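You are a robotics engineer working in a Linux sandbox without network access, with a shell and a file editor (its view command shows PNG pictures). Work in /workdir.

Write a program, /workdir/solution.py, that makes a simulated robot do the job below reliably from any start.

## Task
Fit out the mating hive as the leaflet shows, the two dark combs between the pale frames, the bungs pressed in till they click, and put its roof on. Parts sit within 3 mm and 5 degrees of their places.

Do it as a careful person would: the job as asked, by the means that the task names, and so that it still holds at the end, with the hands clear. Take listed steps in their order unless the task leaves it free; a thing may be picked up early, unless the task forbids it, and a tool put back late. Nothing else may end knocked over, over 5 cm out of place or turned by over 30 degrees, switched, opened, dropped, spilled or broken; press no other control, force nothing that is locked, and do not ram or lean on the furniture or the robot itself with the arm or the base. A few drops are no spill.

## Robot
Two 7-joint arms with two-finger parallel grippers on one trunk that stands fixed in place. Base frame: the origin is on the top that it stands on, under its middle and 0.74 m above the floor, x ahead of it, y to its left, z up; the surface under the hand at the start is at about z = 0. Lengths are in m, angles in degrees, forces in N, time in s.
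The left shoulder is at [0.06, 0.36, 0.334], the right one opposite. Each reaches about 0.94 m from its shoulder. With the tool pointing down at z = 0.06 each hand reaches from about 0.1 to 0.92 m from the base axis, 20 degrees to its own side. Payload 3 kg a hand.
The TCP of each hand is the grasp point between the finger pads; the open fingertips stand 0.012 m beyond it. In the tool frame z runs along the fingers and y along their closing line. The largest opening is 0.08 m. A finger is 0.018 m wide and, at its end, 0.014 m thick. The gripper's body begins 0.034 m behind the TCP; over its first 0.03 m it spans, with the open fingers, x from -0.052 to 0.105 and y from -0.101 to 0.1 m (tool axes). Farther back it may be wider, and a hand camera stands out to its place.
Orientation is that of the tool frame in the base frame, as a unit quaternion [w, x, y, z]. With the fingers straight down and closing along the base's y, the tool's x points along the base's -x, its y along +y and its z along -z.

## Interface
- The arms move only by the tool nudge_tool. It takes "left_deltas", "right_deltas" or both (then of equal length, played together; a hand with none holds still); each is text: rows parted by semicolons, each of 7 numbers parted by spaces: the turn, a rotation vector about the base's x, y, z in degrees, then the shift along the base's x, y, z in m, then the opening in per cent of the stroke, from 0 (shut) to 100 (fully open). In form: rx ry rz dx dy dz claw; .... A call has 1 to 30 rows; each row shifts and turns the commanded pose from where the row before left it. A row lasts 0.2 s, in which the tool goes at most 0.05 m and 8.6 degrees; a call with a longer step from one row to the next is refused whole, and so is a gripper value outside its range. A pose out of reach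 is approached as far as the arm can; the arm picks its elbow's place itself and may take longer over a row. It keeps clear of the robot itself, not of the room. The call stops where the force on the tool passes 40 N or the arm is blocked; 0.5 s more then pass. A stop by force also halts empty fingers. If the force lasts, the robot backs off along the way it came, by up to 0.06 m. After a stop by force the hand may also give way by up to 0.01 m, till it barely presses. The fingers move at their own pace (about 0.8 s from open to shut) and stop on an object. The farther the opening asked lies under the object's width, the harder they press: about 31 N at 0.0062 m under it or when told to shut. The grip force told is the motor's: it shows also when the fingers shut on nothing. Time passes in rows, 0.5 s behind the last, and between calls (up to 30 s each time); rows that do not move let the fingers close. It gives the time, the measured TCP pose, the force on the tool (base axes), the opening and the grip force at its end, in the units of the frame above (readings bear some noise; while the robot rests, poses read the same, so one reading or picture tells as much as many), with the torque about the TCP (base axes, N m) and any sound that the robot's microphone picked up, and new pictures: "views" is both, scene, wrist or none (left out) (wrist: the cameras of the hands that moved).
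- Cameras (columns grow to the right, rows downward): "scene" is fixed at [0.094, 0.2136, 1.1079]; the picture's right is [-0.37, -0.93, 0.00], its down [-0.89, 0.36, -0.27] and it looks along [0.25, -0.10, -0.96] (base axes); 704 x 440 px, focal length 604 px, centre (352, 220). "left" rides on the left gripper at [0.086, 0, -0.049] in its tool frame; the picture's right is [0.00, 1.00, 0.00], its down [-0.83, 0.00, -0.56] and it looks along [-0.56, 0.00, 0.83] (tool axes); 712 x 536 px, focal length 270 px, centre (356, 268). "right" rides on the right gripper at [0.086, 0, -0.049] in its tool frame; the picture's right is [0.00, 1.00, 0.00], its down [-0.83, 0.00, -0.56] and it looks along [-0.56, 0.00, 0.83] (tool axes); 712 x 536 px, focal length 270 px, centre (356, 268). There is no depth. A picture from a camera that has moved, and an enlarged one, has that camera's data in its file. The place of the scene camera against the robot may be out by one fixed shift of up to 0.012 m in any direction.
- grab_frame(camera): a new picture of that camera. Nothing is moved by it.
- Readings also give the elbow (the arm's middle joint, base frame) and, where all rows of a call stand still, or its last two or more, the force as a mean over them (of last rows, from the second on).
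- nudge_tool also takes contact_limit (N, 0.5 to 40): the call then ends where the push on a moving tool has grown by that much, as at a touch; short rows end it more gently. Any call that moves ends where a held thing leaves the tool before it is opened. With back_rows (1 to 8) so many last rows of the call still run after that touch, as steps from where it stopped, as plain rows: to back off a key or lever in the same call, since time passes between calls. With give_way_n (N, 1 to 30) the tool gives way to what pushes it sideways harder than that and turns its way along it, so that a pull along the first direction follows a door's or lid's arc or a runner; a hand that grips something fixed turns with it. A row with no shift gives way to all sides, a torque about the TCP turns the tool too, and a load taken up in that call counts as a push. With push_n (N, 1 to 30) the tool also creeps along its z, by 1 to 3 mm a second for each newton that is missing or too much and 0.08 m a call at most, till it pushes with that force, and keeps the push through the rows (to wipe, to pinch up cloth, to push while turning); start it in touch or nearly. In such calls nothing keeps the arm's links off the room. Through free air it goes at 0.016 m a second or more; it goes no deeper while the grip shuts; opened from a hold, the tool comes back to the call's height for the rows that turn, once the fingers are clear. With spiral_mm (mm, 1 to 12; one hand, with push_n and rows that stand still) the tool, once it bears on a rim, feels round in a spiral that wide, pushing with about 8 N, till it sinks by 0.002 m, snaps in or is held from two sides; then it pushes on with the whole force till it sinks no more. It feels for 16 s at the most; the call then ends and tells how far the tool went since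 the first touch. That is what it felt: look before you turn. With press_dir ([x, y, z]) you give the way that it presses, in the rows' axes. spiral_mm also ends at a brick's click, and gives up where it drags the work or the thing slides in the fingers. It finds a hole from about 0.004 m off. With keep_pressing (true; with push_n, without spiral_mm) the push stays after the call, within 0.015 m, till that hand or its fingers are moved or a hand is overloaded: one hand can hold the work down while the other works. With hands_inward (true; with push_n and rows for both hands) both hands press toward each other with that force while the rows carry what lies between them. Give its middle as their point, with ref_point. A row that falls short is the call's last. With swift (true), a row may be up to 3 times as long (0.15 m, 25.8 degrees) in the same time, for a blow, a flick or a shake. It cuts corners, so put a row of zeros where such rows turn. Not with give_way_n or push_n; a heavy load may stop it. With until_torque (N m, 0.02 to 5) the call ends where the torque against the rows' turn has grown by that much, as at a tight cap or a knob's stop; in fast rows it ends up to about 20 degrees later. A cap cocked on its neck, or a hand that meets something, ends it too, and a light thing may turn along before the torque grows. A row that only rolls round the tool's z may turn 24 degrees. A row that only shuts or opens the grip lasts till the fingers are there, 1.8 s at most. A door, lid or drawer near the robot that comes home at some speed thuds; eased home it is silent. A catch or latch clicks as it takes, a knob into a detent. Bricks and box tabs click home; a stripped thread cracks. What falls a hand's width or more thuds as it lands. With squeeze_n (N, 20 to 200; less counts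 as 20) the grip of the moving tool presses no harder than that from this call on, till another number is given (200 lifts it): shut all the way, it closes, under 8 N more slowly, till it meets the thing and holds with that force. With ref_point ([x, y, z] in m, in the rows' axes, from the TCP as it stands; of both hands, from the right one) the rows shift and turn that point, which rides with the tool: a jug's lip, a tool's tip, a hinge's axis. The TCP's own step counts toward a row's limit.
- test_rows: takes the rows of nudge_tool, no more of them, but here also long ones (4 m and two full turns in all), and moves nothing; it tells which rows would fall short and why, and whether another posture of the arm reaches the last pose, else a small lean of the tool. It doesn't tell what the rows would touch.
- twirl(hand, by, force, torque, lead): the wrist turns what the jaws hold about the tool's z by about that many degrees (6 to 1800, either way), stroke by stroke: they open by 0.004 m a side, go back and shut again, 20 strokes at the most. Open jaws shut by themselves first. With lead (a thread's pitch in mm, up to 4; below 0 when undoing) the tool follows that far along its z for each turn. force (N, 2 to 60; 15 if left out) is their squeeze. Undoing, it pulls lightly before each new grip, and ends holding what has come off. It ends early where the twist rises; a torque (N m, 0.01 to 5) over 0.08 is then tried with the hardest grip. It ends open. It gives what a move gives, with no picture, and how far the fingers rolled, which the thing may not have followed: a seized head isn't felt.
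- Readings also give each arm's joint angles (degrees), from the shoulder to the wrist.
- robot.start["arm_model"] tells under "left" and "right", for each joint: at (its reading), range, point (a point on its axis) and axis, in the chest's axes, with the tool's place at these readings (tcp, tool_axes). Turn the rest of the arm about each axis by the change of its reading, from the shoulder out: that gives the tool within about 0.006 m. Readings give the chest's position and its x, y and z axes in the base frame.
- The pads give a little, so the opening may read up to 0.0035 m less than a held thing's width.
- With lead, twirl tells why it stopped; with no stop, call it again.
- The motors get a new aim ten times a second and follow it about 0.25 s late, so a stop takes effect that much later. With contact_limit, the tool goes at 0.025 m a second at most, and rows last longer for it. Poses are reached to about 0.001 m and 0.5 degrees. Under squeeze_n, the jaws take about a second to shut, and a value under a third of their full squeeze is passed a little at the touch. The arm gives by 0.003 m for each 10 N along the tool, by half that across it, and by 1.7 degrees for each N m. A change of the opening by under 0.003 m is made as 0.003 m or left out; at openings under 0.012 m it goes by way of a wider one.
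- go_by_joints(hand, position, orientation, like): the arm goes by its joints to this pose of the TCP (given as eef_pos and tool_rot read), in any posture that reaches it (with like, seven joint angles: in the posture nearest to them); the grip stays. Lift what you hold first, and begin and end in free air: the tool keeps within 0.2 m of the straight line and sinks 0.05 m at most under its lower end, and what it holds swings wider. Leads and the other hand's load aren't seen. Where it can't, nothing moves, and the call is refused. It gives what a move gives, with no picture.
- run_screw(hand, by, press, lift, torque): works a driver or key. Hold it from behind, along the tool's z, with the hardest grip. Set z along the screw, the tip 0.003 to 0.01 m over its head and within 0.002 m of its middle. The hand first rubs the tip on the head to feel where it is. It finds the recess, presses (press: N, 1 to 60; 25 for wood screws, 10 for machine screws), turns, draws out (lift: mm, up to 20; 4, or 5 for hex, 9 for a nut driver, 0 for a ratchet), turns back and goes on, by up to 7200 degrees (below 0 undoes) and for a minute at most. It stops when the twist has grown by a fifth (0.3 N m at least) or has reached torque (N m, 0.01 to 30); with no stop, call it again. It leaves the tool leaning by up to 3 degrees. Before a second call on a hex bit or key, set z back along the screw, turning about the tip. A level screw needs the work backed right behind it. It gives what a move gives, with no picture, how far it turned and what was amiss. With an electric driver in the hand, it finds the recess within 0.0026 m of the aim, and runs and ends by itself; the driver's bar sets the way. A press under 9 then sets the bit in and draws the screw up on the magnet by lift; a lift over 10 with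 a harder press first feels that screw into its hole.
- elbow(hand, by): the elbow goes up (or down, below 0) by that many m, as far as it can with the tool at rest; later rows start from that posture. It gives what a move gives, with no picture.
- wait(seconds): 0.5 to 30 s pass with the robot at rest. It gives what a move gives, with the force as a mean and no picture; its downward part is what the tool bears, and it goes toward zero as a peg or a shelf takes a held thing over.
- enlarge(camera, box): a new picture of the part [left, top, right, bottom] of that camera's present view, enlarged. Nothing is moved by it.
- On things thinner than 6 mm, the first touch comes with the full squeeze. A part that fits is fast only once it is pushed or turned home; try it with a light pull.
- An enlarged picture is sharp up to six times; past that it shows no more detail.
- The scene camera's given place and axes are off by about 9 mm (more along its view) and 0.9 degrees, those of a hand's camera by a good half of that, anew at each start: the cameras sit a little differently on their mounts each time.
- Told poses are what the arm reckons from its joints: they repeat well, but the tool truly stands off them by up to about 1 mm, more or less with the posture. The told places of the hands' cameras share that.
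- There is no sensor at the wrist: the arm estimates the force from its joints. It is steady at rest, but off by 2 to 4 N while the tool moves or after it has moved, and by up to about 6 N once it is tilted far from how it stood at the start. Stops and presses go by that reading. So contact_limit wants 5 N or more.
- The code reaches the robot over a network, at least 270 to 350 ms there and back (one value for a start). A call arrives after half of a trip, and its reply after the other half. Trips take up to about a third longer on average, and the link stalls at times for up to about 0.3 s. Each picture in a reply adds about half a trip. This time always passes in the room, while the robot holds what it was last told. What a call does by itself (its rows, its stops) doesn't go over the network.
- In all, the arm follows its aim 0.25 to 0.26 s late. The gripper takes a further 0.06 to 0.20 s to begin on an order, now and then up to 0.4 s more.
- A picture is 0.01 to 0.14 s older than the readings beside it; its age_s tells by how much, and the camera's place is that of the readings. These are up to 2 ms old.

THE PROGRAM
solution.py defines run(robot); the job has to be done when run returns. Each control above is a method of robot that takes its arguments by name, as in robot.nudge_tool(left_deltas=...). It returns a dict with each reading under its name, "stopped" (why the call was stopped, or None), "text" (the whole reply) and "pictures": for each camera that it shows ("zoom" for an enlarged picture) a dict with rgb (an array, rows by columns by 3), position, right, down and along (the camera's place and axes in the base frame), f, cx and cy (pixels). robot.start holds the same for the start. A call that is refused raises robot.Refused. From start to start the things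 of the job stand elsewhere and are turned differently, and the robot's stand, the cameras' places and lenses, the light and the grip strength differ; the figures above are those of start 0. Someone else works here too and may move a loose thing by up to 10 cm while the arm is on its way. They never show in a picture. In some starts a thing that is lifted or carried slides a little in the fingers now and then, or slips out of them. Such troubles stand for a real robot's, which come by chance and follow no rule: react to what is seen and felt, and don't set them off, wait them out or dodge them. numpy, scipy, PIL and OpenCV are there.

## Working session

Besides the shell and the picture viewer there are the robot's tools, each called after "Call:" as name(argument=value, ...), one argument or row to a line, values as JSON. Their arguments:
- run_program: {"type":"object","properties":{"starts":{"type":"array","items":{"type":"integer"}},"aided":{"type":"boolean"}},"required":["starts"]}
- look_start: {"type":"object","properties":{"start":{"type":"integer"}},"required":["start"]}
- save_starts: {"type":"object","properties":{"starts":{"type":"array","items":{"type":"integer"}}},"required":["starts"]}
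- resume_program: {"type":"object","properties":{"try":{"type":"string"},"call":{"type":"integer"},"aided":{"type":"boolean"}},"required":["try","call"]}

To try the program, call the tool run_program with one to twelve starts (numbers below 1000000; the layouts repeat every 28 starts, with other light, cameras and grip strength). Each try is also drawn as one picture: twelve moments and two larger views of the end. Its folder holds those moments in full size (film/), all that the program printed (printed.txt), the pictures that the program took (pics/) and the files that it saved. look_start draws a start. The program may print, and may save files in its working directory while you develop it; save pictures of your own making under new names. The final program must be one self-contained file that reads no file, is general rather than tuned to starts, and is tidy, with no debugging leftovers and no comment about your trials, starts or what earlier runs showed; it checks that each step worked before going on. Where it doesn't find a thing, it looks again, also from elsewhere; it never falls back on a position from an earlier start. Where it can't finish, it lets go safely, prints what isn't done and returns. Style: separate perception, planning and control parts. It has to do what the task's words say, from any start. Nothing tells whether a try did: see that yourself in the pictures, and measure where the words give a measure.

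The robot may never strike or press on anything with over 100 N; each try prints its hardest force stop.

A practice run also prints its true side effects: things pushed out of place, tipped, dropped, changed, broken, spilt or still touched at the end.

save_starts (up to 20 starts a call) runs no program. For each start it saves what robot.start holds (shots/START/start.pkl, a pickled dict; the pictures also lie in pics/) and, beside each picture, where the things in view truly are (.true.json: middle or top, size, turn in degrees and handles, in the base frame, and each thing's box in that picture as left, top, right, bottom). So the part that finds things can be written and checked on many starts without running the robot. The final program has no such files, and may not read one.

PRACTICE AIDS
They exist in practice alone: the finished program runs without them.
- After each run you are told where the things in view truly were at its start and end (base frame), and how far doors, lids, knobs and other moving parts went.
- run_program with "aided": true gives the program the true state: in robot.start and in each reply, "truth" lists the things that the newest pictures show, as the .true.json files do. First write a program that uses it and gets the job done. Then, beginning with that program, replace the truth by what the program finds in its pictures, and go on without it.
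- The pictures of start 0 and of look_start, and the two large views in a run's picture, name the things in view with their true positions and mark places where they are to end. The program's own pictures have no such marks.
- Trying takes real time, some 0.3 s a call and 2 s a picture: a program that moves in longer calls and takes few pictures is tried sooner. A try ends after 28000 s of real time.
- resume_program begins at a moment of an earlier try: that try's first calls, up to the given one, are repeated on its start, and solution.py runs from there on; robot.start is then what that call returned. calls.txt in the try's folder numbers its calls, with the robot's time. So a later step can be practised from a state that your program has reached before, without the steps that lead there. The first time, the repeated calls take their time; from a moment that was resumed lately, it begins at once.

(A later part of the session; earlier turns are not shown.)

Call:
run_program(
  starts=[1047,1050,1051,1052,1059,1060,1061,1062,1063,1064],
  aided=true,
)

```text
start 1047: the program ran to its end; ended at 188 s after 80 calls; force stops 0; side effects: none; picture: runs/043_start1047/film.png
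truly, at the start (base frame, m): foundation frame middle [0.487, 0.52, 0.058], turned -78.0 degrees; comb frame middle [0.504, 0.442, 0.058], turned -78.0 degrees; comb frame middle [0.512, 0.403, 0.058], turned -78.0 degrees; foundation frame middle [0.496, 0.481, 0.058], turned -78.0 degrees; queen excluder middle [0.521, 0.364, 0.064], turned -78.0 degrees; entrance gate middle [0.27, 0.493, 0.004], turned -145.0 degrees; syrup feeder middle [0.273, 0.316, 0.053], turned -91.0 degrees; crown board middle [0.174, -0.146, 0.013], turned 171.0 degrees; hive roof middle [0.524, 0.013, 0.032], turned -90.0 degrees; cork bung middle [0.366, 0.417, 0.012], turned -87.0 degrees; cork bung middle [0.371, 0.51, 0.012], turned 122.0 degrees; leaflet middle [0.737, 0.132, 0.133], turned -90.0 degrees; frame rack middle [0.508, 0.423, 0.014], turned -78.0 degrees; mating hive middle [0.307, 0.1, 0.069], turned -90.0 degrees
truly, at the end (base frame, m): foundation frame middle [0.487, 0.52, 0.058], turned -78.0 degrees; comb frame middle [0.504, 0.442, 0.058], turned -78.0 degrees; comb frame middle [0.512, 0.403, 0.058], turned -78.0 degrees; foundation frame middle [0.496, 0.481, 0.058], turned -78.0 degrees; queen excluder middle [0.324, 0.058, 0.068], turned -90.0 degrees; entrance gate middle [0.27, 0.493, 0.004], turned -145.0 degrees; syrup feeder middle [0.273, 0.316, 0.053], turned -91.0 degrees; crown board middle [0.174, -0.146, 0.013], turned 171.0 degrees; hive roof middle [0.524, 0.013, 0.032], turned -90.0 degrees; cork bung middle [0.366, 0.417, 0.012], turned -87.0 degrees; cork bung middle [0.371, 0.51, 0.012], turned 122.0 degrees; mating hive middle [0.307, 0.1, 0.069], turned -90.0 degrees
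excluder: the excluder slipped out of the left hand
END True

start 1050: the program ran to its end; ended at 488 s after 124 calls; force stops 0; side effects: none; picture: runs/043_start1050/film.png
truly, at the start (base frame, m): foundation frame middle [0.478, 0.343, 0.058], turned -91.0 degrees; comb frame middle [0.476, 0.263, 0.058], turned -91.0 degrees; comb frame middle [0.475, 0.223, 0.058], turned -91.0 degrees; foundation frame middle [0.477, 0.303, 0.058], turned -91.0 degrees; queen excluder middle [0.475, 0.183, 0.064], turned -91.0 degrees; entrance gate middle [0.158, 0.175, 0.004], turned -45.0 degrees; syrup feeder middle [0.45, 0.041, 0.053], turned 100.0 degrees; crown board middle [0.239, -0.385, 0.013], turned -92.0 degrees; hive roof middle [0.444, -0.343, 0.032], turned -86.0 degrees; cork bung middle [0.345, 0.191, 0.012], turned -116.0 degrees; cork bung middle [0.299, 0.34, 0.012], turned 42.0 degrees; leaflet middle [0.676, -0.033, 0.133], turned -88.0 degrees; frame rack middle [0.476, 0.243, 0.014], turned -91.0 degrees
truly, at the end (base frame, m): foundation frame middle [0.478, 0.343, 0.058], turned -91.0 degrees; comb frame middle [0.476, 0.263, 0.058], turned -91.0 degrees; comb frame middle [0.475, 0.223, 0.058], turned -91.0 degrees; foundation frame middle [0.477, 0.303, 0.058], turned -91.0 degrees; queen excluder middle [0.283, 0.266, 0.003], turned 42.0 degrees; entrance gate middle [0.158, 0.175, 0.004], turned -45.0 degrees; syrup feeder middle [0.45, 0.041, 0.053], turned 100.0 degrees; crown board middle [0.239, -0.385, 0.013], turned -92.0 degrees; hive roof middle [0.444, -0.343, 0.032], turned -86.0 degrees; cork bung middle [0.481, -0.099, 0.012], turned 68.0 degrees; cork bung middle [0.296, 0.417, 0.012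], turned -28.0 degrees; frame rack middle [0.476, 0.243, 0.014], turned -91.0 degrees
excluder: the excluder slipped out of the left hand
excluder: the second bung is not where it was
excluder: there is no way to take the excluder to its seat
excluder: there is no way to take the excluder to its seat
excluder: there is no way to take the excluder to its seat
FAILED the excluder could not be fitted at None
END False

start 1051: the program ran to its end; ended at 642 s after 229 calls; force stops 0; side effects: none; picture: runs/043_start1051/film.png
truly, at the start (base frame, m): foundation frame middle [0.467, 0.177, 0.058], turned -95.0 degrees; comb frame middle [0.461, 0.097, 0.058], turned -95.0 degrees; comb frame middle [0.457, 0.058, 0.058], turned -95.0 degrees; foundation frame middle [0.464, 0.137, 0.058], turned -95.0 degrees; queen excluder middle [0.454, 0.018, 0.064], turned -95.0 degrees; entrance gate middle [0.461, -0.201, 0.004], turned -86.0 degrees; syrup feeder middle [0.195, -0.002, 0.053], turned -167.0 degrees; crown board middle [0.18, -0.562, 0.013], turned 140.0 degrees; hive roof middle [0.468, -0.574, 0.032], turned -85.0 degrees; cork bung middle [0.291, 0.058, 0.012], turned 143.0 degrees; cork bung middle [0.299, 0.168, 0.012], turned -118.0 degrees; mating hive middle [0.258, -0.25, 0.069], turned -90.0 degrees; leaflet middle [0.684, -0.25, 0.133], turned -90.0 degrees; frame rack middle [0.459, 0.078, 0.014], turned -95.0 degrees
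truly, at the end (base frame, m): foundation frame middle [0.467, 0.177, 0.058], turned -95.0 degrees; comb frame middle [0.461, 0.097, 0.058], turned -95.0 degrees; comb frame middle [0.457, 0.058, 0.058], turned -95.0 degrees; foundation frame middle [0.464, 0.137, 0.058], turned -95.0 degrees; queen excluder middle [0.271, -0.31, 0.068], turned -92.0 degrees; entrance gate middle [0.461, -0.201, 0.004], turned -86.0 degrees; syrup feeder middle [0.195, -0.002, 0.053], turned -167.0 degrees; crown board middle [0.18, -0.562, 0.013], turned 140.0 degrees; hive roof middle [0.468, -0.574, 0.032], turned -85.0 degrees; cork bung middle [0.291, 0.058, 0.012], turned 143.0 degrees; cork bung middle [0.299, 0.168, 0.012], turned -118.0 degrees; mating hive middle [0.256, -0.267, 0.069], turned -92.0 degrees; leaflet middle [0.684, -0.25, 0.133], turned -90.0 degrees
excluder: the excluder slipped out of the left hand
excluder: the right hand missed the excluder
excluder: the excluder is not where it was
excluder: the right hand missed the excluder
excluder: the excluder is not where it was
excluder: the right hand missed the excluder
excluder: the excluder is not where it was
excluder: the right hand missed the excluder
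excluder: the excluder is not where it was
excluder: the excluder doesn't go in
END True

start 1052: the program ran to its end; ended at 400 s after 108 calls; force stops 0; side effects: none; picture: runs/043_start1052/film.png
truly, at the start (base frame, m): foundation frame middle [0.547, 0.427, 0.058], turned -110.0 degrees; comb frame middle [0.52, 0.352, 0.058], turned -110.0 degrees; comb frame middle [0.506, 0.315, 0.058], turned -110.0 degrees; foundation frame middle [0.533, 0.39, 0.058], turned -110.0 degrees; queen excluder middle [0.493, 0.277, 0.064], turned -110.0 degrees; entrance gate middle [0.469, -0.018, 0.012], turned -13.0 degrees; syrup feeder middle [0.548, -0.038, 0.053], turned 170.0 degrees; crown board middle [0.269, -0.227, 0.013], turned 0.0 degrees; hive roof middle [0.511, -0.348, 0.032], turned -90.0 degrees; cork bung middle [0.373, 0.231, 0.012], turned -69.0 degrees; cork bung middle [0.264, 0.353, 0.012], turned -93.0 degrees; mating hive middle [0.308, 0.0, 0.069], turned -90.0 degrees; frame rack middle [0.513, 0.333, 0.014], turned -110.0 degrees; leaflet middle [0.734, 0.0, 0.133], turned -90.0 degrees
truly, at the end (base frame, m): foundation frame middle [0.547, 0.427, 0.058], turned -110.0 degrees; comb frame middle [0.52, 0.352, 0.058], turned -110.0 degrees; comb frame middle [0.506, 0.315, 0.058], turned -110.0 degrees; foundation frame middle [0.533, 0.39, 0.058], turned -110.0 degrees; queen excluder middle [0.449, 0.175, 0.008], turned -110.0 degrees; entrance gate middle [0.469, -0.018, 0.012], turned -13.0 degrees; syrup feeder middle [0.548, -0.038, 0.053], turned 170.0 degrees; crown board middle [0.269, -0.227, 0.013], turned 0.0 degrees; hive roof middle [0.511, -0.348, 0.032], turned -90.0 degrees; cork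 bung middle [0.37, 0.231, 0.012], turned -70.0 degrees; cork bung middle [0.264, 0.353, 0.012], turned -93.0 degrees; frame rack middle [0.513, 0.333, 0.014], turned -110.0 degrees
excluder: the excluder slipped out of the left hand
excluder: the left hand missed the excluder
excluder: the excluder is not where it was
excluder: the left hand missed the excluder
excluder: the excluder is not where it was
excluder: there is no way to take the excluder to its seat
excluder: there is no way to take the excluder to its seat
excluder: there is no way to take the excluder to its seat
FAILED the excluder could not be fitted at None
END False

start 1059: the program ran to its end; ended at 236 s after 95 calls; force stops 0; side effects: none; picture: runs/043_start1059/film.png
truly, at the start (base frame, m): foundation frame middle [0.523, 0.196, 0.058], turned -92.0 degrees; comb frame middle [0.52, 0.116, 0.058], turned -92.0 degrees; comb frame middle [0.519, 0.076, 0.058], turned -92.0 degrees; foundation frame middle [0.522, 0.156, 0.058], turned -92.0 degrees; queen excluder middle [0.518, 0.036, 0.064], turned -92.0 degrees; entrance gate middle [0.483, -0.177, 0.004], turned 173.0 degrees; syrup feeder middle [0.231, 0.036, 0.053], turned -52.0 degrees; crown board middle [0.233, -0.519, 0.013], turned -171.0 degrees; hive roof middle [0.527, -0.492, 0.032], turned -90.0 degrees; cork bung middle [0.36, 0.072, 0.012], turned 55.0 degrees; cork bung middle [0.336, 0.183, 0.012], turned -105.0 degrees; leaflet middle [0.732, -0.151, 0.133], turned -89.0 degrees; mating hive middle [0.308, -0.2, 0.069], turned -90.0 degrees; frame rack middle [0.52, 0.096, 0.014], turned -92.0 degrees
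truly, at the end (base frame, m): foundation frame middle [0.523, 0.196, 0.058], turned -92.0 degrees; comb frame middle [0.52, 0.116, 0.058], turned -92.0 degrees; comb frame middle [0.519, 0.076, 0.058], turned -92.0 degrees; foundation frame middle [0.522, 0.156, 0.058], turned -92.0 degrees; queen excluder middle [0.294, -0.243, 0.068], turned 97.0 degrees; entrance gate middle [0.489, -0.207, 0.004], turned 155.0 degrees; syrup feeder middle [0.231, 0.036, 0.053], turned -52.0 degrees; crown board middle [0.233, -0.519, 0.013], turned -171.0 degrees; hive roof middle [0.527, -0.492, 0.032], turned -90.0 degrees; cork bung middle [0.36, 0.072, 0.012], turned 55.0 degrees; cork bung middle [0.336, 0.183, 0.012], turned -105.0 degrees; mating hive middle [0.273, -0.203, 0.069], turned -83.0 degrees
excluder: the excluder slipped out of the left hand
excluder: the hive isn't seen where it was
END True

start 1060: the program ran to its end; ended at 301 s after 82 calls; force stops 0; side effects: none; picture: runs/043_start1060/film.png
truly, at the start (base frame, m): foundation frame middle [0.495, 0.303, 0.058], turned -90.0 degrees; comb frame middle [0.495, 0.223, 0.058], turned -90.0 degrees; comb frame middle [0.495, 0.183, 0.058], turned -90.0 degrees; foundation frame middle [0.495, 0.263, 0.058], turned -90.0 degrees; queen excluder middle [0.496, 0.143, 0.064], turned -90.0 degrees; entrance gate middle [0.163, 0.114, 0.004], turned 40.0 degrees; syrup feeder middle [0.514, -0.078, 0.053], turned -136.0 degrees; crown board middle [0.312, -0.426, 0.013], turned -92.0 degrees; hive roof middle [0.52, -0.327, 0.032], turned 92.0 degrees; cork bung middle [0.314, 0.225, 0.012], turned -73.0 degrees; cork bung middle [0.28, 0.286, 0.012], turned 163.0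 degrees; frame rack middle [0.495, 0.203, 0.014], turned -90.0 degrees; leaflet middle [0.734, -0.1, 0.133], turned -90.0 degrees; mating hive middle [0.308, -0.1, 0.069], turned -90.0 degrees
truly, at the end (base frame, m): foundation frame middle [0.495, 0.303, 0.058], turned -90.0 degrees; comb frame middle [0.495, 0.223, 0.058], turned -90.0 degrees; comb frame middle [0.495, 0.183, 0.058], turned -90.0 degrees; foundation frame middle [0.495, 0.263, 0.058], turned -90.0 degrees; queen excluder middle [0.325, -0.12, 0.05], turned 0.0 degrees; entrance gate middle [0.163, 0.114, 0.004], turned 40.0 degrees; syrup feeder middle [0.514, -0.078, 0.053], turned -136.0 degrees; crown board middle [0.312, -0.426, 0.013], turned -92.0 degrees; hive roof middle [0.52, -0.327, 0.032], turned 92.0 degrees; cork bung middle [0.314, 0.225, 0.012], turned -73.0 degrees; cork bung middle [0.28, 0.286, 0.012], turned 163.0 degrees; frame rack middle [0.495, 0.203, 0.014], turned -90.0 degrees
excluder: the excluder slipped out of the left hand
excluder: the excluder slipped out of the left hand
excluder: there is no way to take the excluder to its seat
excluder: there is no way to take the excluder to its seat
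excluder: there is no way to take the excluder to its seat
FAILED the excluder could not be fitted at None
END False

start 1061: the program ran to its end; ended at 260 s after 115 calls; force stops 0; side effects: none; picture: runs/043_start1061/film.png
truly, at the start (base frame, m): foundation frame middle [0.455, 0.644, 0.058], turned -73.0 degrees; comb frame middle [0.478, 0.568, 0.058], turned -73.0 degrees; comb frame middle [0.49, 0.529, 0.058], turned -73.0 degrees; foundation frame middle [0.466, 0.606, 0.058], turned -73.0 degrees; queen excluder middle [0.501, 0.491, 0.064], turned -73.0 degrees; entrance gate middle [0.571, 0.347, 0.004], turned 14.0 degrees; syrup feeder middle [0.486, 0.244, 0.053], turned -173.0 degrees; crown board middle [0.212, -0.085, 0.013], turned 136.0 degrees; hive roof middle [0.515, -0.128, 0.032], turned -92.0 degrees; cork bung middle [0.277, 0.527, 0.012], turned -55.0 degrees; cork bung middle [0.262, 0.611, 0.012], turned -111.0 degrees; frame rack middle [0.484, 0.548, 0.014], turned -73.0 degrees; leaflet middle [0.731, 0.234, 0.133], turned -91.0 degrees; mating hive middle [0.308, 0.2, 0.069], turned -90.0 degrees
truly, at the end (base frame, m): foundation frame middle [0.455, 0.644, 0.058], turned -73.0 degrees; comb frame middle [0.478, 0.568, 0.058], turned -73.0 degrees; comb frame middle [0.49, 0.529, 0.058], turned -73.0 degrees; foundation frame middle [0.466, 0.606, 0.058], turned -73.0 degrees; queen excluder middle [0.321, 0.156, 0.068], turned -91.0 degrees; entrance gate middle [0.571, 0.347, 0.004], turned 14.0 degrees; syrup feeder middle [0.486, 0.244, 0.053], turned -173.0 degrees; crown board middle [0.212, -0.085, 0.013], turned 136.0 degrees; hive roof middle [0.515, -0.128, 0.032], turned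 -92.0 degrees; cork bung middle [0.277, 0.527, 0.012], turned -55.0 degrees; cork bung middle [0.262, 0.611, 0.012], turned -111.0 degrees; mating hive middle [0.304, 0.199, 0.069], turned -91.0 degrees
excluder: the excluder slipped out of the left hand
excluder: the excluder can't be made out in the left hand
excluder: the excluder can't be made out in the left hand
excluder: there is no way to take the excluder to its seat
END True

start 1062: the program ran to its end; ended at 190 s after 72 calls; force stops 0; side effects: none; picture: runs/043_start1062/film.png
truly, at the start (base frame, m): foundation frame middle [0.481, 0.13, 0.058], turned -87.0 degrees; comb frame middle [0.486, 0.05, 0.058], turned -87.0 degrees; comb frame middle [0.489, 0.01, 0.058], turned -87.0 degrees; foundation frame middle [0.484, 0.09, 0.058], turned -87.0 degrees; queen excluder middle [0.491, -0.03, 0.064], turned -87.0 degrees; entrance gate middle [0.467, -0.188, 0.004], turned -41.0 degrees; syrup feeder middle [0.267, 0.002, 0.053], turned -65.0 degrees; crown board middle [0.191, -0.549, 0.013], turned -78.0 degrees; hive roof middle [0.461, -0.538, 0.032], turned -87.0 degrees; cork bung middle [0.191, 0.131, 0.012], turned -74.0 degrees; leaflet middle [0.684, -0.2, 0.133], turned -90.0 degrees; frame rack middle [0.487, 0.03, 0.014], turned -87.0 degrees; mating hive middle [0.258, -0.2, 0.069], turned -90.0 degrees
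truly, at the end (base frame, m): foundation frame middle [0.481, 0.13, 0.058], turned -87.0 degrees; comb frame middle [0.486, 0.05, 0.058], turned -87.0 degrees; comb frame middle [0.489, 0.01, 0.058], turned -87.0 degrees; foundation frame middle [0.484, 0.09, 0.058], turned -87.0 degrees; queen excluder middle [0.275, -0.242, 0.068], turned 90.0 degrees; entrance gate middle [0.467, -0.188, 0.004], turned -41.0 degrees; syrup feeder middle [0.267, 0.002, 0.053], turned -65.0 degrees; crown board middle [0.191, -0.549, 0.013], turned -78.0 degrees; hive roof middle [0.461, -0.538, 0.032], turned -87.0 degrees; cork bung middle [0.191, 0.131, 0.012], turned -74.0 degrees; mating hive middle [0.257, -0.2, 0.069], turned -90.0 degrees; frame rack middle [0.487, 0.03, 0.014], turned -87.0 degrees; leaflet middle [0.684, -0.2, 0.133], turned -90.0 degrees
excluder: the excluder slipped out of the left hand
END True

start 1063: the program ran to its end; ended at 760 s after 235 calls; force stops 2, the hardest at 53 N; side effects: none; picture: runs/043_start1063/film.png
truly, at the start (base frame, m): foundation frame middle [0.42, 0.163, 0.058], turned -82.0 degrees; comb frame middle [0.431, 0.084, 0.058], turned -82.0 degrees; comb frame middle [0.437, 0.044, 0.058], turned -82.0 degrees; foundation frame middle [0.426, 0.124, 0.058], turned -82.0 degrees; queen excluder middle [0.442, 0.005, 0.064], turned -82.0 degrees; entrance gate middle [0.465, -0.201, 0.004], turned -123.0 degrees; syrup feeder middle [0.426, -0.299, 0.053], turned -178.0 degrees; crown board middle [0.197, -0.529, 0.013], turned -12.0 degrees; hive roof middle [0.47, -0.526, 0.032], turned -93.0 degrees; cork bung middle [0.206, -0.028, 0.012], turned -109.0 degrees; cork bung middle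 [0.179, 0.04, 0.012], turned -87.0 degrees; leaflet middle [0.684, -0.25, 0.133], turned -90.0 degrees; frame rack middle [0.434, 0.064, 0.014], turned -82.0 degrees; mating hive middle [0.258, -0.25, 0.069], turned -90.0 degrees
truly, at the end (base frame, m): comb frame middle [0.43, 0.091, 0.058], turned -83.0 degrees; queen excluder middle [0.232, 0.032, 0.003], turned -25.0 degrees; entrance gate middle [0.466, -0.203, 0.004], turned -117.0 degrees; syrup feeder middle [0.426, -0.299, 0.053], turned -178.0 degrees; crown board middle [0.197, -0.529, 0.013], turned -12.0 degrees; hive roof middle [0.47, -0.526, 0.032], turned -93.0 degrees; cork bung middle [0.2, -0.729, 0.012], turned 76.0 degrees
excluder: the excluder slipped out of the left hand
excluder: the excluder has swung in the left hand
excluder: the right hand can't make out the excluder
excluder: the right hand was stopped: stopped in row 2 (left hand): the force on the tool passed its limit at 43 N (the readings are from after the stop); the commanded pose is now the measured one
excluder: the left arm didn't arrive: stopped (left hand): the force on the tool passed its limit at 53 N (the readings are from after the stop); the commanded pose is now the measured one
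excluder: the rack is not where it was
excluder: there is no way to take the excluder to its seat
excluder: there is no way to take the excluder to its seat
excluder: there is no way to take the excluder to its seat
FAILED the excluder could not be fitted at None
END False

start 1064: the program ran to its end; ended at 203 s after 83 calls; force stops 0; side effects: none; picture: runs/043_start1064/film.png
truly, at the start (base frame, m): foundation frame middle [0.495, 0.434, 0.058], turned -87.0 degrees; comb frame middle [0.499, 0.354, 0.058], turned -87.0 degrees; comb frame middle [0.501, 0.314, 0.058], turned -87.0 degrees; foundation frame middle [0.497, 0.394, 0.058], turned -87.0 degrees; queen excluder middle [0.504, 0.274, 0.064], turned -87.0 degrees; entrance gate middle [0.601, 0.08, 0.004], turned 1.0 degrees; syrup feeder middle [0.507, 0.04, 0.053], turned 175.0 degrees; crown board middle [0.188, -0.143, 0.013], turned 7.0 degrees; hive roof middle [0.524, -0.201, 0.032], turned -91.0 degrees; cork bung middle [0.352, 0.324, 0.012], turned 99.0 degrees; cork bung middle [0.364, 0.47, 0.012], turned -153.0 degrees; leaflet middle [0.734, 0.1, 0.133], turned -90.0 degrees; mating hive middle [0.307, 0.1, 0.069], turned -90.0 degrees; frame rack middle [0.5, 0.334, 0.014], turned -87.0 degrees
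truly, at the end (base frame, m): foundation frame middle [0.495, 0.434, 0.058], turned -87.0 degrees; comb frame middle [0.499, 0.354, 0.058], turned -87.0 degrees; comb frame middle [0.501, 0.314, 0.058], turned -87.0 degrees; foundation frame middle [0.497, 0.394, 0.058], turned -87.0 degrees; queen excluder middle [0.325, 0.058, 0.068], turned 90.0 degrees; entrance gate middle [0.601, 0.08, 0.004], turned 1.0 degrees; syrup feeder middle [0.507, 0.04, 0.053], turned 175.0 degrees; crown board middle [0.188, -0.143, 0.013], turned 7.0 degrees; hive roof middle [0.524, -0.201, 0.032], turned -91.0 degrees; cork bung middle [0.352, 0.324, 0.012], turned 99.0 degrees; cork bung middle [0.364, 0.47, 0.012], turned -153.0 degrees; mating hive middle [0.307, 0.1, 0.069], turned -90.0 degrees; frame rack middle [0.5, 0.334, 0.014], turned -87.0 degrees; leaflet middle [0.734, 0.1, 0.133], turned -90.0 degrees
excluder: the excluder slipped out of the left hand
END True
```

```bash
cd /workdir && ls && ls dev | head -100 && wc -l src/*.py && diff <(cat src/*.py) dev/solution_041.py | wc -l
```

```text
__pycache__
dev
pics
runs
shots
solution.py
src
src_026
src_028
src_031
src_033
src_034
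src_037
src_038
src_039
src_043
start0
a.jpg
a.png
b.jpg
build.sh
c2left.npy
cal.py
cal1.py
cal2.py
case.py
col.pkl
col.py
data.py
det.py
det2.py
draw.py
dv.py
e1.py
ed.py
ev.sh
exsum.sh
fake.py
fall.py
falls.pkl
falls.py
fcases.py
flat.py
fs.py
ftest.py
gset.py
gtest.py
hook.py
inject.py
inject_ex.py
lg.sh
lib0.py
m0.jpg
m1.jpg
m2.jpg
m2.py
m3.py
meas.py
mem.py
mk.sh
mont.py
notch.py
ov.py
ovs.py
plan.py
plog.py
pm.py
py
rdraw.py
resume.sh
room.py
routes.py
scoop.py
sdraw.py
selfc.py
sol.py
solution_041.py
st.py
sum.sh
sv.py
t1.py
t2.py
tab.py
tipprobe.py
top.py
vf.py
why.py
   223 src/a_geometry.py
   498 src/b_things.py
   317 src/c_vision.py
   325 src/d_detect.py
   110 src/e_arm.py
   720 src/f_planner.py
   177 src/g_control.py
   459 src/h_job.py
  2829 total
108
```

```bash
cd /workdir && cat dev/exsum.sh && sh dev/exsum.sh 043 | cut -c1-220 | head -150
```

```text
#!/bin/sh
for d in /workdir/runs/$1_start*; do echo "== ${d##*start}"; sed -n '/INJECT/,$p' $d/log.txt | grep "LIES\|PLAN\|PRINT\|TRUE" | grep -v "slipped" | sed 's/the excluder//; s/excluder:\?//; s/LIES //; s/PLAN //; s/PRINT //; s/TRUE //; s/ \+/ /g; s/ w6 / /; s/tilt [-0-9]* //; s/ [0-9.]*s$//; s/ d=\[.*//; s/cost //; s/\.\([] ]\)/\1/g' | tr '\n' '|' | cut -c1-${2:-700}; echo; done
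== 1047
 #45 mid [505 246 59] up [-0 0 1]|fit left 1.8 (0, 0, 102)|END True|

== 1050
 #45 mid [239 267 4] up [ 0 -1 -0.01]|slide right 1.5| #62 mid [259 287 4] up [ 0 -1 -0.01]|relay second bung right 3.0 (0, 0, 15) w34| the second bung is not where it was| #70 mid [259 287 4] up [ 0 -1 -0.01]|relay seco

== 1051
 #47 mid [417 -85 19] up [ 0 -0.96 0.29]|fit right 3.7 (75, 0, 86) MEET|before c=[417 -85 19] tilt=107 z=[0.0, 0.038] depth 15 slope 56.0|after c=[399 -82 18] tilt=106 z=[0.0, 0.036] want [355 -75 79]| the right hand mis

== 1052
 #45 mid [481 177 18] up [-0.01 0.96 0.27]|fit left 5.2 (-75, 0, 86) MEET|before c=[481 178 18] tilt=74 z=[0.0, 0.036] depth 15 slope 63.0|after c=[463 176 17] tilt=75 z=[0.0, 0.034] want [410 185 80]| the left hand miss

== 1059
 #46 mid [464 -97 23] up [-0.11 0.98 0.17]|fit right 5.3 (-20, 0, 112)|before c=[465 -97 21] tilt=100 z=[0.0, 0.043] depth 15 slope 46.0|after c=[448 -94 42] tilt=136 z=[0.0, 0.085] want [419 -92 61]| the hive isn't seen

== 1060
fit left 2.0 (0, 0, 102)| #65 mid [ 324 -119 50] up [-0.45 0.9 -0 ]| there is no way to take to its seat| #73 mid [ 325 -119 50] up [ 0.47 -0.88 0.01]| there is no way to take to its seat| #81 mid [ 324 -119 50] up [-0.4

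== 1061
 #45 mid [437 295 56] up [-0 -0 1]|fit left 7.0 (45, 0, 102)| can't be made out in the left hand|fit left 2.7 FROM HAND (45, 0, 102)| can't be made out in the left hand| there is no way to take to its seat|fit left 7.7 (

== 1062
 #46 mid [481 -76 56] up [ 0 -0.55 0.84]|fit left 2.8 (0, 0, 102)|END True|

== 1063
 #47 mid [ 466 -105 22] up [-0 0.98 0.2 ]|fit left 6.2 (20, 0, 112)|before c=[ 466 -106 22] tilt=79 z=[0.008, 0.036] depth 15 slope 62.0|after c=[458 -78 55] tilt=35 z=[0.007, 0.102] want [460 -46 61]| has swung in the l

== 1064
 #45 mid [551 215 84] up [ 1 0 -0]|fit left 1.7 (65, 0, 10) MEET|END True|
```

```bash
cd /workdir && diff <(cat dev/solution_041.py) <(cat src/*.py)
```

```text
70a71,75
> def hinged(point, axis, degrees):
>     """A turn about a line."""
>     return shift(*point) @ from_twist(np.r_[0, 0, 0, np.radians(degrees) * axis]) @ shift(*-point)
> 
> 
367,368c372,373
<         axes = "xyz" if self.symmetry == 1 else "x"
<         return [pose @ shift(*self.middle) @ turn(axis, 180) @ shift(*-self.middle) for axis in axes]
---
>         axes = (X, Y, Z) if self.symmetry == 1 else () if self is EXCLUDER else (X,)
>         return [pose @ hinged(self.middle, axis, 180) for axis in axes]
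377c382
<         return self.half_turns(pose)[0] if self is EXCLUDER and pose[2, 2] < -0.3 else pose
---
>         return pose @ hinged(self.middle, X, 180) if self is EXCLUDER and pose[2, 2] < -0.1 else pose
527a533
>     rim: list = ()  # for a plate, holds on its very edge, each with the way (mm) across it to the far edge
584c590,595
<     return Thing("excluder", EXCLUDER, holds, seat_at(0, GROOVE, 12), (131,), pads=pads)
---
>     edges = [((x, 0, z), (112 - 2 * z) * Z, abs(x), z > 0 and abs(x) < 30)
>              for x, z in itertools.product(range(-60, 61, 20), (0, 112))]
>     edges += [((x, 0, z), -2 * x * X, abs(z - 56), False) for x in (-75, 75) for z in range(11, 102, 15)]
>     rim = [(Hold(point, Y, 6, depth, 72, off_centre / 25 + (15 - depth) / 3, fits, (0, 15, -15, 30, -30)), across)
>            for point, across, off_centre, fits in edges for depth in (15, 9)]
>     return Thing("excluder", EXCLUDER, holds, seat_at(0, GROOVE, 12), (131,), pads=pads, rim=rim)
1334a1346,1352
>     def swung_pose(self, thing, guess, view, tool):
>         """The pose of a plate that has swung down about the line between the fingers, or None."""
>         middle = apply(guess, thing.shape.middle) - tool[:3, 3]
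>         downward = np.sign(np.cross(middle, -Z) @ tool[:3, 1]) * tool[:3, 1]
>         guesses = [hinged(tool[:3, 3], downward, angle) @ guess for angle in (25, 37, 50, 65)]
>         return self.free_pose(thing.shape, guesses, view, tool, [(3, 0.7, 3, 1, 8, 1)]) if thing.rim else None
> 
1460a1479
>     scoop: list = ()  # the tool's poses in the base frame that first tilt the thing into the jaws, if it takes that
1561a1581,1599
> def scoops(plate, obstacles):
>     """Grasps for a plate with air under its rim: one finger gets under it and tilts the plate about its far edge.
> 
>     The finger presses inward as it rises, so that the plate's edge can't slide off it.
>     """
>     up = plate.pose[:3, 1] * np.sign(plate.pose[2, 1])
>     for (hold, across), slope in itertools.product(plate.rim, (46, 54, 62, 69)):
>         edge, inward = apply(plate.pose, np.array(hold.point) * MM) - 3 * MM * up, plate.pose[:3, :3] @ unit(across)
>         tilting = partial(hinged, edge + np.linalg.norm(across) * MM * inward, np.cross(up, inward))
>         angle = slope + np.degrees(np.arctan2(inward[2], up[2]))
>         tilted = tilting(angle)
>         offsets = [apply(tilting(share * (angle - 4) - 1.5), edge + (4 * (share > 0) + 8 * share) * MM * inward)
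>                    - apply(tilted, edge - hold.spare / 2 * MM * up) for share in np.linspace(0, 1, 9)]
>         for grasp in grasps([hold], tilted @ plate.pose):
>             way = [shift(*offset) @ tilted @ plate.pose @ grasp.tool for offset in offsets]
>             if hand_boxes(grasp.opening).at(way[0]).clearance(obstacles) > 0:
>                 yield replace(grasp, cost=grasp.cost + ((slope - 46) / 14) ** 2, scoop=way)
> 
> 
1796a1835,1836
>         if grasp.scoop:
>             return self.pick_by_scoop(hand, thing, grasp)
1806a1847,1856
>     def pick_by_scoop(self, hand, thing, grasp):
>         """The stroke to where a scoop begins, if the arm can go on through the scoop and lift the thing."""
>         way = [grasp.scoop[0], grasp.scoop[0] @ shift(z=-0.045)]
>         if hand_boxes(grasp.opening).along(line(*way, step=0.009)).clearance(thing.boxes) < 0.5 * MM:
>             return None
>         way.append(raised(way[-1], 0.1))
>         whole = [raised(grasp.scoop[-1], 0.08), *grasp.scoop[:0:-1], *way]
>         stroke = self.stroke(hand, whole, grasp.opening, self.scene.obstacles([thing]))
>         return stroke and replace(stroke, way=way)
> 
1825a1876,1880
>     def scoopers(self, part):
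>         """Transfers that so far have only a hand and a grasp that begins with a scoop."""
>         options = sorted(scoops(part, self.scene.obstacles()), key=lambda grasp: grasp.cost)[:80]
>         return [Transfer(hand, grasp, grasp.cost) for grasp in options for hand in self.hands]
> 
1860c1915
<         plans = held or self.openers(part)
---
>         plans = held or self.openers(part) or self.scoopers(part)
2468a2524
>         """Measure how a thing sits in the fingers. A hold in which it has swung far won't do for fitting it."""
2469a2526,2529
>         swung = None if pose is not None else self.watch.swung_pose(hand.load, hand.load_pose, view, hand.tool)
>         if swung is not None:
>             hand.grasp = Grasp(replace(hand.grasp.hold, fits=False), inverse(swung) @ hand.tool, hand.grasp.cost)
>             raise Trouble(f"the {hand.load.name} has swung in the {hand.name} hand")
2475a2536,2542
>     def scoop(self, hand, thing, grasp):
>         """With one finger under a plate's edge, tilt the plate up until it lies along that finger."""
>         moved = hand.aim @ inverse(grasp.scoop[0])
>         if hand.feel([moved @ pose for pose in grasp.scoop[1:]], 15.0):
>             raise Trouble(f"the {thing.name} doesn't tilt up")
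>         hand.stroke = replace(hand.stroke, way=[hand.aim, raised(hand.aim, 0.08)])
> 
2477,2478c2544,2545
<         hand = plan.hand
<         hand.set_opening(plan.grasp.opening)
---
>         hand, grasp = plan.hand, plan.grasp
>         hand.set_opening(grasp.opening)
2485c2552,2554
<         hand.grip(thing, replace(plan.grasp, tool=inverse(thing.pose) @ hand.tool))
---
>         if grasp.scoop:
>             self.scoop(hand, thing, grasp)
>         hand.grip(thing, grasp if grasp.scoop else replace(grasp, tool=inverse(thing.pose) @ hand.tool))
```

```bash
cd /workdir && sed -n '/INJECT/,$p' runs/043_start1063/log.txt | cut -c1-200 | head -90
```

```text
INJECT drop excluder
#36 t=99.3 nudge l n=4  p=[431.9 -43.7 272.3] F=[-0.5  1.7  0.3] M=[-0.14 -0.19  0.03] w=10.9  ['heard: thud']
#37 t=100.6 nudge l n=1  p=[431.9 -43.7 272.3] F=[-0.5  1.7  0.3] M=[-0.14 -0.19  0.03] w=0.0  
#38 t=102.1 nudge l n=1  p=[431.9 -43.7 272.2] F=[-0.4  1.8  0.4] M=[-0.15 -0.18  0.02] w=20.1  
PRINT excluder: the excluder slipped out of the left hand
STEP look_round
#39 t=106.2 go_by l n=1  p=[380.3 359.8 413.7] F=[-0.6  0.6  1.2] M=[ 0.12 -0.02 -0.09] w=20.1  
#40 t=109.4 go_by r n=1  p=[405.6 -43.7 462.4] F=[ 1.4  2.2 -1.2] M=[-0.28  0.19 -0.04] w=80.0  ['LIKE [ 49.  -4. -12. 103.  14. 101.  37.] GOT [ 43.  -4.  -7. 103.  14. 101.  37.]']
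#41 t=109.4 grab_frame right
#42 t=112.6 go_by r n=1  p=[360.2 -62.6 354.7] F=[2.2 1.  0. ] M=[-0.05  0.25  0.1 ] w=80.0  
#43 t=112.6 grab_frame right
#44 t=115.6 go_by r n=1  p=[397.2  -8.8 289.8] F=[ 0.5 -0.5 -0.9] M=[ 0.11 -0.07 -0.14] w=80.0  
#45 t=115.6 grab_frame right
#46 t=120.9 go_by r n=1  p=[461.4 -82.7 290. ] F=[1.1 1.7 1.5] M=[-0.07  0.37 -0.01] w=80.0  
#47 t=120.9 grab_frame right
  best EXCLUDER sup=0.54 col=0.30 n=574 [ 458.3 -101.8    8. ] [ -0.05  -0.01 141.95] 2.3s
  free EXCLUDER sup=0.99 col=0.63 n=692 [460.  -50.6  10.2] [78.33  0.01  6.21] mid [ 465.98 -105.15   21.57] 5.9s
LIES excluder #47 mid [ 466. -105.   22.] up [-0.    0.98  0.2 ]
PLAN fit excluder left cost 6.2 tilt -0  (20, 0, 112) w6  3.3s
STEP take
#48 t=141.0 nudge l n=1  p=[380.4 359.6 413.7] F=[-0.8  1.4  0.8] M=[ 0.03 -0.05 -0.09] w=78.4  
#49 t=144.3 go_by r n=1  p=[ 379.9 -699.2  414.2] F=[ 1.2  1.8 -0.9] M=[-0.01  0.08  0.18] w=80.0  
#50 t=147.9 go_by l n=1  p=[ 490.2 -144.4  182.2] F=[ 0.6  2.2 -0.1] M=[ 0.03 -0.01  0.11] w=78.4  
#51 t=147.9 grab_frame left
    fit EXCLUDER s=3 sup=0.84 n=174 d=[0.74 0.97 0.5 ] r=[ 0.03 -0.   -0.07] -> [460.8 -50.8  11.3] [78.36  0.08  6.19]
#52 t=151.7 nudge l n=4  p=[ 491.7 -144.5   83.3] F=[-0.1  1.3  0.7] M=[ 0.04 -0.21  0.07] w=78.4  
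#53 t=151.7 grab_frame left
    fit EXCLUDER s=3 sup=0.96 n=174 d=[-0.37 -0.04 -0.15] r=[0.1  0.08 0.03] -> [460.4 -50.7  11.2] [78.46  0.06  6.28]
#54 t=155.6 nudge l n=12 {'contact_limit': 6.0} p=[ 488.  -122.6   43.9] F=[0.  1.1 1.2] M=[ 0.05 -0.16  0.07] w=78.4  
TRUE before c=[ 466. -106.   22.] tilt=79 z=[0.008, 0.036] depth 15 slope 62.0
STEP scoop
#55 t=161.5 nudge l n=25 {'contact_limit': 15.0} p=[482.6 -68.7 107.3] F=[0.6 1.5 0.4] M=[ 0.11 -0.03  0.3 ] w=78.4  
TRUE after c=[458. -78.  55.] tilt=35 z=[0.007, 0.102] want [460. -46.  61.]
#56 t=163.2 nudge l n=1  p=[482.8 -68.3 107.1] F=[-0.7  0.7  0.3] M=[ 0.14 -0.13  0.21] w=5.9  
#57 t=164.9 nudge l n=4  p=[482.8 -49.8 127.3] F=[-0.5  1.7 -1.2] M=[ 0.16 -0.21  0.16] w=5.9  
#58 t=166.4 nudge l n=3  p=[482.8 -50.3 187.2] F=[0.8 1.3 0.9] M=[-0.02  0.05  0.13] w=5.9  
STEP insert
#59 t=168.9 go_by r n=1  p=[ 383.2 -724.1  432. ] F=[-0.3  1.   1.2] M=[-0.16  0.01  0.16] w=80.0  
#60 t=170.6 go_by l n=1  p=[483.9 -50.2 276.6] F=[ 0.   1.7 -1.1] M=[-0.06 -0.14  0.14] w=5.9  
#61 t=172.4 go_by l n=1  p=[ 295.3 -291.8  271.6] F=[ 0.2  1.9 -0.3] M=[-0.05 -0.01  0.02] w=5.9  
#62 t=172.4 grab_frame left
    fit EXCLUDER s=2 sup=0.77 n=76 d=[-7.42  0.39  5.98] r=[0.01 4.09 0.24] -> [ 267.9 -291.6  168.6] [-0.1   4.1   0.24]
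    fit EXCLUDER s=8 sup=0.92 n=76 d=[-3.74  0.2   8.1 ] r=[-0.01  1.61  0.07] -> [ 271.5 -291.8  170.7] [-0.13  1.62  0.07]
    fit HIVE s=1.5 sup=0.89 n=416 d=[ 0.47 -0.07  0.27] r=[0.02 0.04 0.04] -> [ 275.2 -249.7    0.2] [0.02 0.04 0.06]
#63 t=174.1 nudge l n=1  p=[ 296.3 -291.9  265.4] F=[-0.9  1.8  1.2] M=[-0.24 -0.11  0.01] w=5.9  
#64 t=175.4 nudge l n=2  p=[ 296.3 -291.8  245.3] F=[-1.4  0.  -0.4] M=[-0.09 -0.11 -0.11] w=5.9  
#65 t=175.4 grab_frame left
    fit EXCLUDER s=2 sup=0.95 n=76 d=[ 0.06 -0.1  -0.39] r=[0.04 0.02 0.01] -> [ 275.2 -291.7  143.4] [0.03 0.15 0.08]
    fit HIVE s=1.5 sup=0.93 n=391 d=[ 0.33 -0.16  0.45] r=[0.01 0.04 0.03] -> [ 275.  -249.7    0.4] [0.01 0.04 0.04]
#66 t=178.8 nudge l n=12 {'contact_limit': 8.0} p=[ 295.6 -291.9  237.4] F=[-0.8  1.  -0.3] M=[-0.15 -0.09 -0.09] w=5.9 stopped in row 8 (left hand): TOUCH 
#67 t=179.8 nudge l n=1  p=[ 296.  -291.7  244.8] F=[-0.4  0.6 -0.2] M=[ 0.   -0.1  -0.07] w=5.9  
#68 t=179.8 grab_frame left
    fit EXCLUDER s=2 sup=0.95 n=76 d=[-1.52  0.01  0.46] r=[0.   0.83 0.01] -> [ 273.4 -291.3  143.4] [ 0.15  0.98 -0.02]
    fit HIVE s=1.5 sup=0.91 n=390 d=[ 0.36 -0.13  0.42] r=[0.03 0.04 0.05] -> [ 275.1 -249.7    0.4] [0.03 0.04 0.07]
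#69 t=183.5 nudge l n=12 {'contact_limit': 8.0} p=[ 295.8 -291.9  235.8] F=[-0.2  1.1 -1. ] M=[-0.13 -0.09 -0.16] w=5.9 stopped in row 9 (left hand): TOUCH 
#70 t=184.7 nudge l n=2  p=[ 296.1 -292.2  245.5] F=[0.3 0.2 0.6] M=[ 0.02 -0.01 -0.18] w=5.9  
#71 t=184.7 grab_frame left
    fit EXCLUDER s=2 sup=0.96 n=76 d=[-2.51  0.1   0.78] r=[-0.03  1.41 -0.1 ] -> [ 272.4 -291.8  144.6] [0.11 1.59 0.11]
    fit HIVE s=1.5 sup=0.90 n=386 d=[ 0.38 -0.11  0.43] r=[0.06 0.05 0.03] -> [ 275.1 -249.7    0.4] [0.06 0.05 0.05]
#72 t=188.5 nudge l n=13 {'contact_limit': 8.0} p=[ 295.5 -291.6  235.9] F=[1.3 0.7 1. ] M=[ 0.    0.06 -0.04] w=5.9 stopped in row 10 (left hand): TOUCH 
#73 t=189.8 nudge l n=2  p=[ 295.6 -291.3  244.6] F=[ 0.5  0.9 -0.2] M=[ 0.01  0.   -0.1 ] w=5.9  
#74 t=189.8 grab_frame left
    fit EXCLUDER s=2 sup=0.85 n=75 d=[-1.98 -0.22  0.32] r=[0.1  1.15 0.07] -> [ 273.6 -291.3  143.2] [0.1  0.67 0.06]
    fit HIVE s=1.5 sup=0.91 n=359 d=[ 0.64 -0.35  0.51] r=[0.03 0.05 0.01] -> [ 275.3 -249.9    0.5] [0.03 0.05 0.02]
#75 t=193.8 nudge l n=12 {'contact_limit': 8.0} p=[ 296.9 -292.2  231.2] F=[-0.8  2.4 -0.2] M=[-0.16 -0.19 -0.04] w=5.9 stopped in row 12 (left hand): TOUCH 
#76 t=195.1 nudge l n=2  p=[ 296.6 -293.   245.3] F=[-0.3  1.8 -1. ] M=[-0.08 -0.21  0.04] w=5.9  
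#77 t=195.1 grab_frame left
    fit EXCLUDER s=2 sup=0.47 n=47 d=[-9.28  0.19  3.16] r=[-0.06  5.37 -0.55] -> [ 265.9 -292.6  147. ] [ 0.13  5.7  -0.58]
    fit EXCLUDER s=8 sup=0.37 n=11 d=[-18.63  -0.48   8.85] r=[ 0.46 11.98  1.47] -> [ 256.6 -293.3  152.7] [ 0.86 12.29  1.54]
    fit EXCLUDER s=14 sup=0.20 n=12 d=[-17.92  -0.36   9.72] r=[ 0.47 11.19  1.67] -> [ 257.3 -293.1  153.6] [ 0.88 11.51  1.73]
    fit EXCLUDER s=3 sup=0.44 n=64 d=[ 5.27 -0.26 -1.51] r=[ 0.17 -3.    0.2 ] -> [ 325.5 -293.1  145.1] [  0.28 -27.67   0.12]
    fit EXCLUDER s=3 sup=0.42 n=62 d=[-4.43 -0.16  1.21] r=[0.11 2.35 0.23] -> [ 336.3 -293.1  149.7] [  0.14 -34.32   0.17]
    fit EXCLUDER s=3 sup=0.37 n=62 d=[ 6.69 -0.32 -1.57] r=[ 0.1  -3.59  0.46] -> [ 366.2 -293.3  167.7] [ -0.26 -53.26   0.58]
    fit EXCLUDER s=3 sup=0.56 n=62 d=[13.3  -0.31 -1.87] r=[-0.06 -7.23  0.6 ] -> [ 387.  -293.4  194.2] [ -1.53 -71.9    1.63]
PRINT excluder: the excluder has swung in the left hand
#78 t=197.0 nudge l n=1  p=[ 296.5 -292.5  252.1] F=[-0.9  0.5 -0.8] M=[ 0.01 -0.25  0.02] w=5.9  
#79 t=198.0 nudge l n=1  p=[ 296.5 -292.6  272.2] F=[-0.3  0.8 -1. ] M=[-0.16  0.02 -0.18] w=5.9  
PLAN fit excluder left cost 3.5 tilt -15 FROM HAND (20, 0, 112) w6 MEET 4.1s
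STEP hand_over
#80 t=203.8 nudge r n=1  p=[ 382.5 -724.4  431.8] F=[-0.4  1.5  0.2] M=[-0.07  0.    0.06] w=20.1  
#81 t=210.7 go_by l n=1  p=[ 297.2 -223.2  317.8] F=[-1.5  0.4 -0.1] M=[-0.03 -0.09 -0.22] w=5.9  
#82 t=210.7 grab_frame left
    fit EXCLUDER s=2 sup=0.48 n=62 d=[ 0.42  0.09 -0.13] r=[-0.   -0.15 -0.25] -> [ 271.5 -177.7  228. ] [ -0.6  -41.47 120.84]
    fit EXCLUDER s=8 sup=0.59 n=58 d=[10.52 -0.04 -5.25] r=[-0.03 -5.49 -0.22] -> [ 266.  -168.2  230.9] [ -0.71 -46.8  120.96]
    fit EXCLUDER s=14 sup=0.56 n=58 d=[28.5   0.36 -9.43] r=[  0.6  -14.46  -0.85] -> [ 257.3 -154.5  239.6] [  0.74 -55.78 119.9 ]
#83 t=215.8 go_by r n=1  p=[ 357.  -324.7  322.8] F=[-1.1  0.8 -1.4] M=[-0.14 -0.06  0.04] w=20.1  
#84 t=217.1 nudge r n=2  p=[ 347.5 -307.8  299.2] F=[-0.9 -0.7 -0.8] M=[-0.16  0.02 -0.29] w=20.1  
#85 t=217.1 grab_frame right
    fit EXCLUDER s=2 sup=0.58 n=123 d=[-0.02 -0.91 -0.03] r=[-0.03 -0.01 -1.5 ] -> [ 266.8 -167.8  230.7] [  0.86 -46.81 118.78]
    fit EXCLUDER s=4 sup=0.60 n=124 d=[ 1.26 -1.66  0.38] r=[-0.26 -0.53 -1.82] -> [ 267.2 -166.9  232. ] [  0.99 -47.33 118.29]
```

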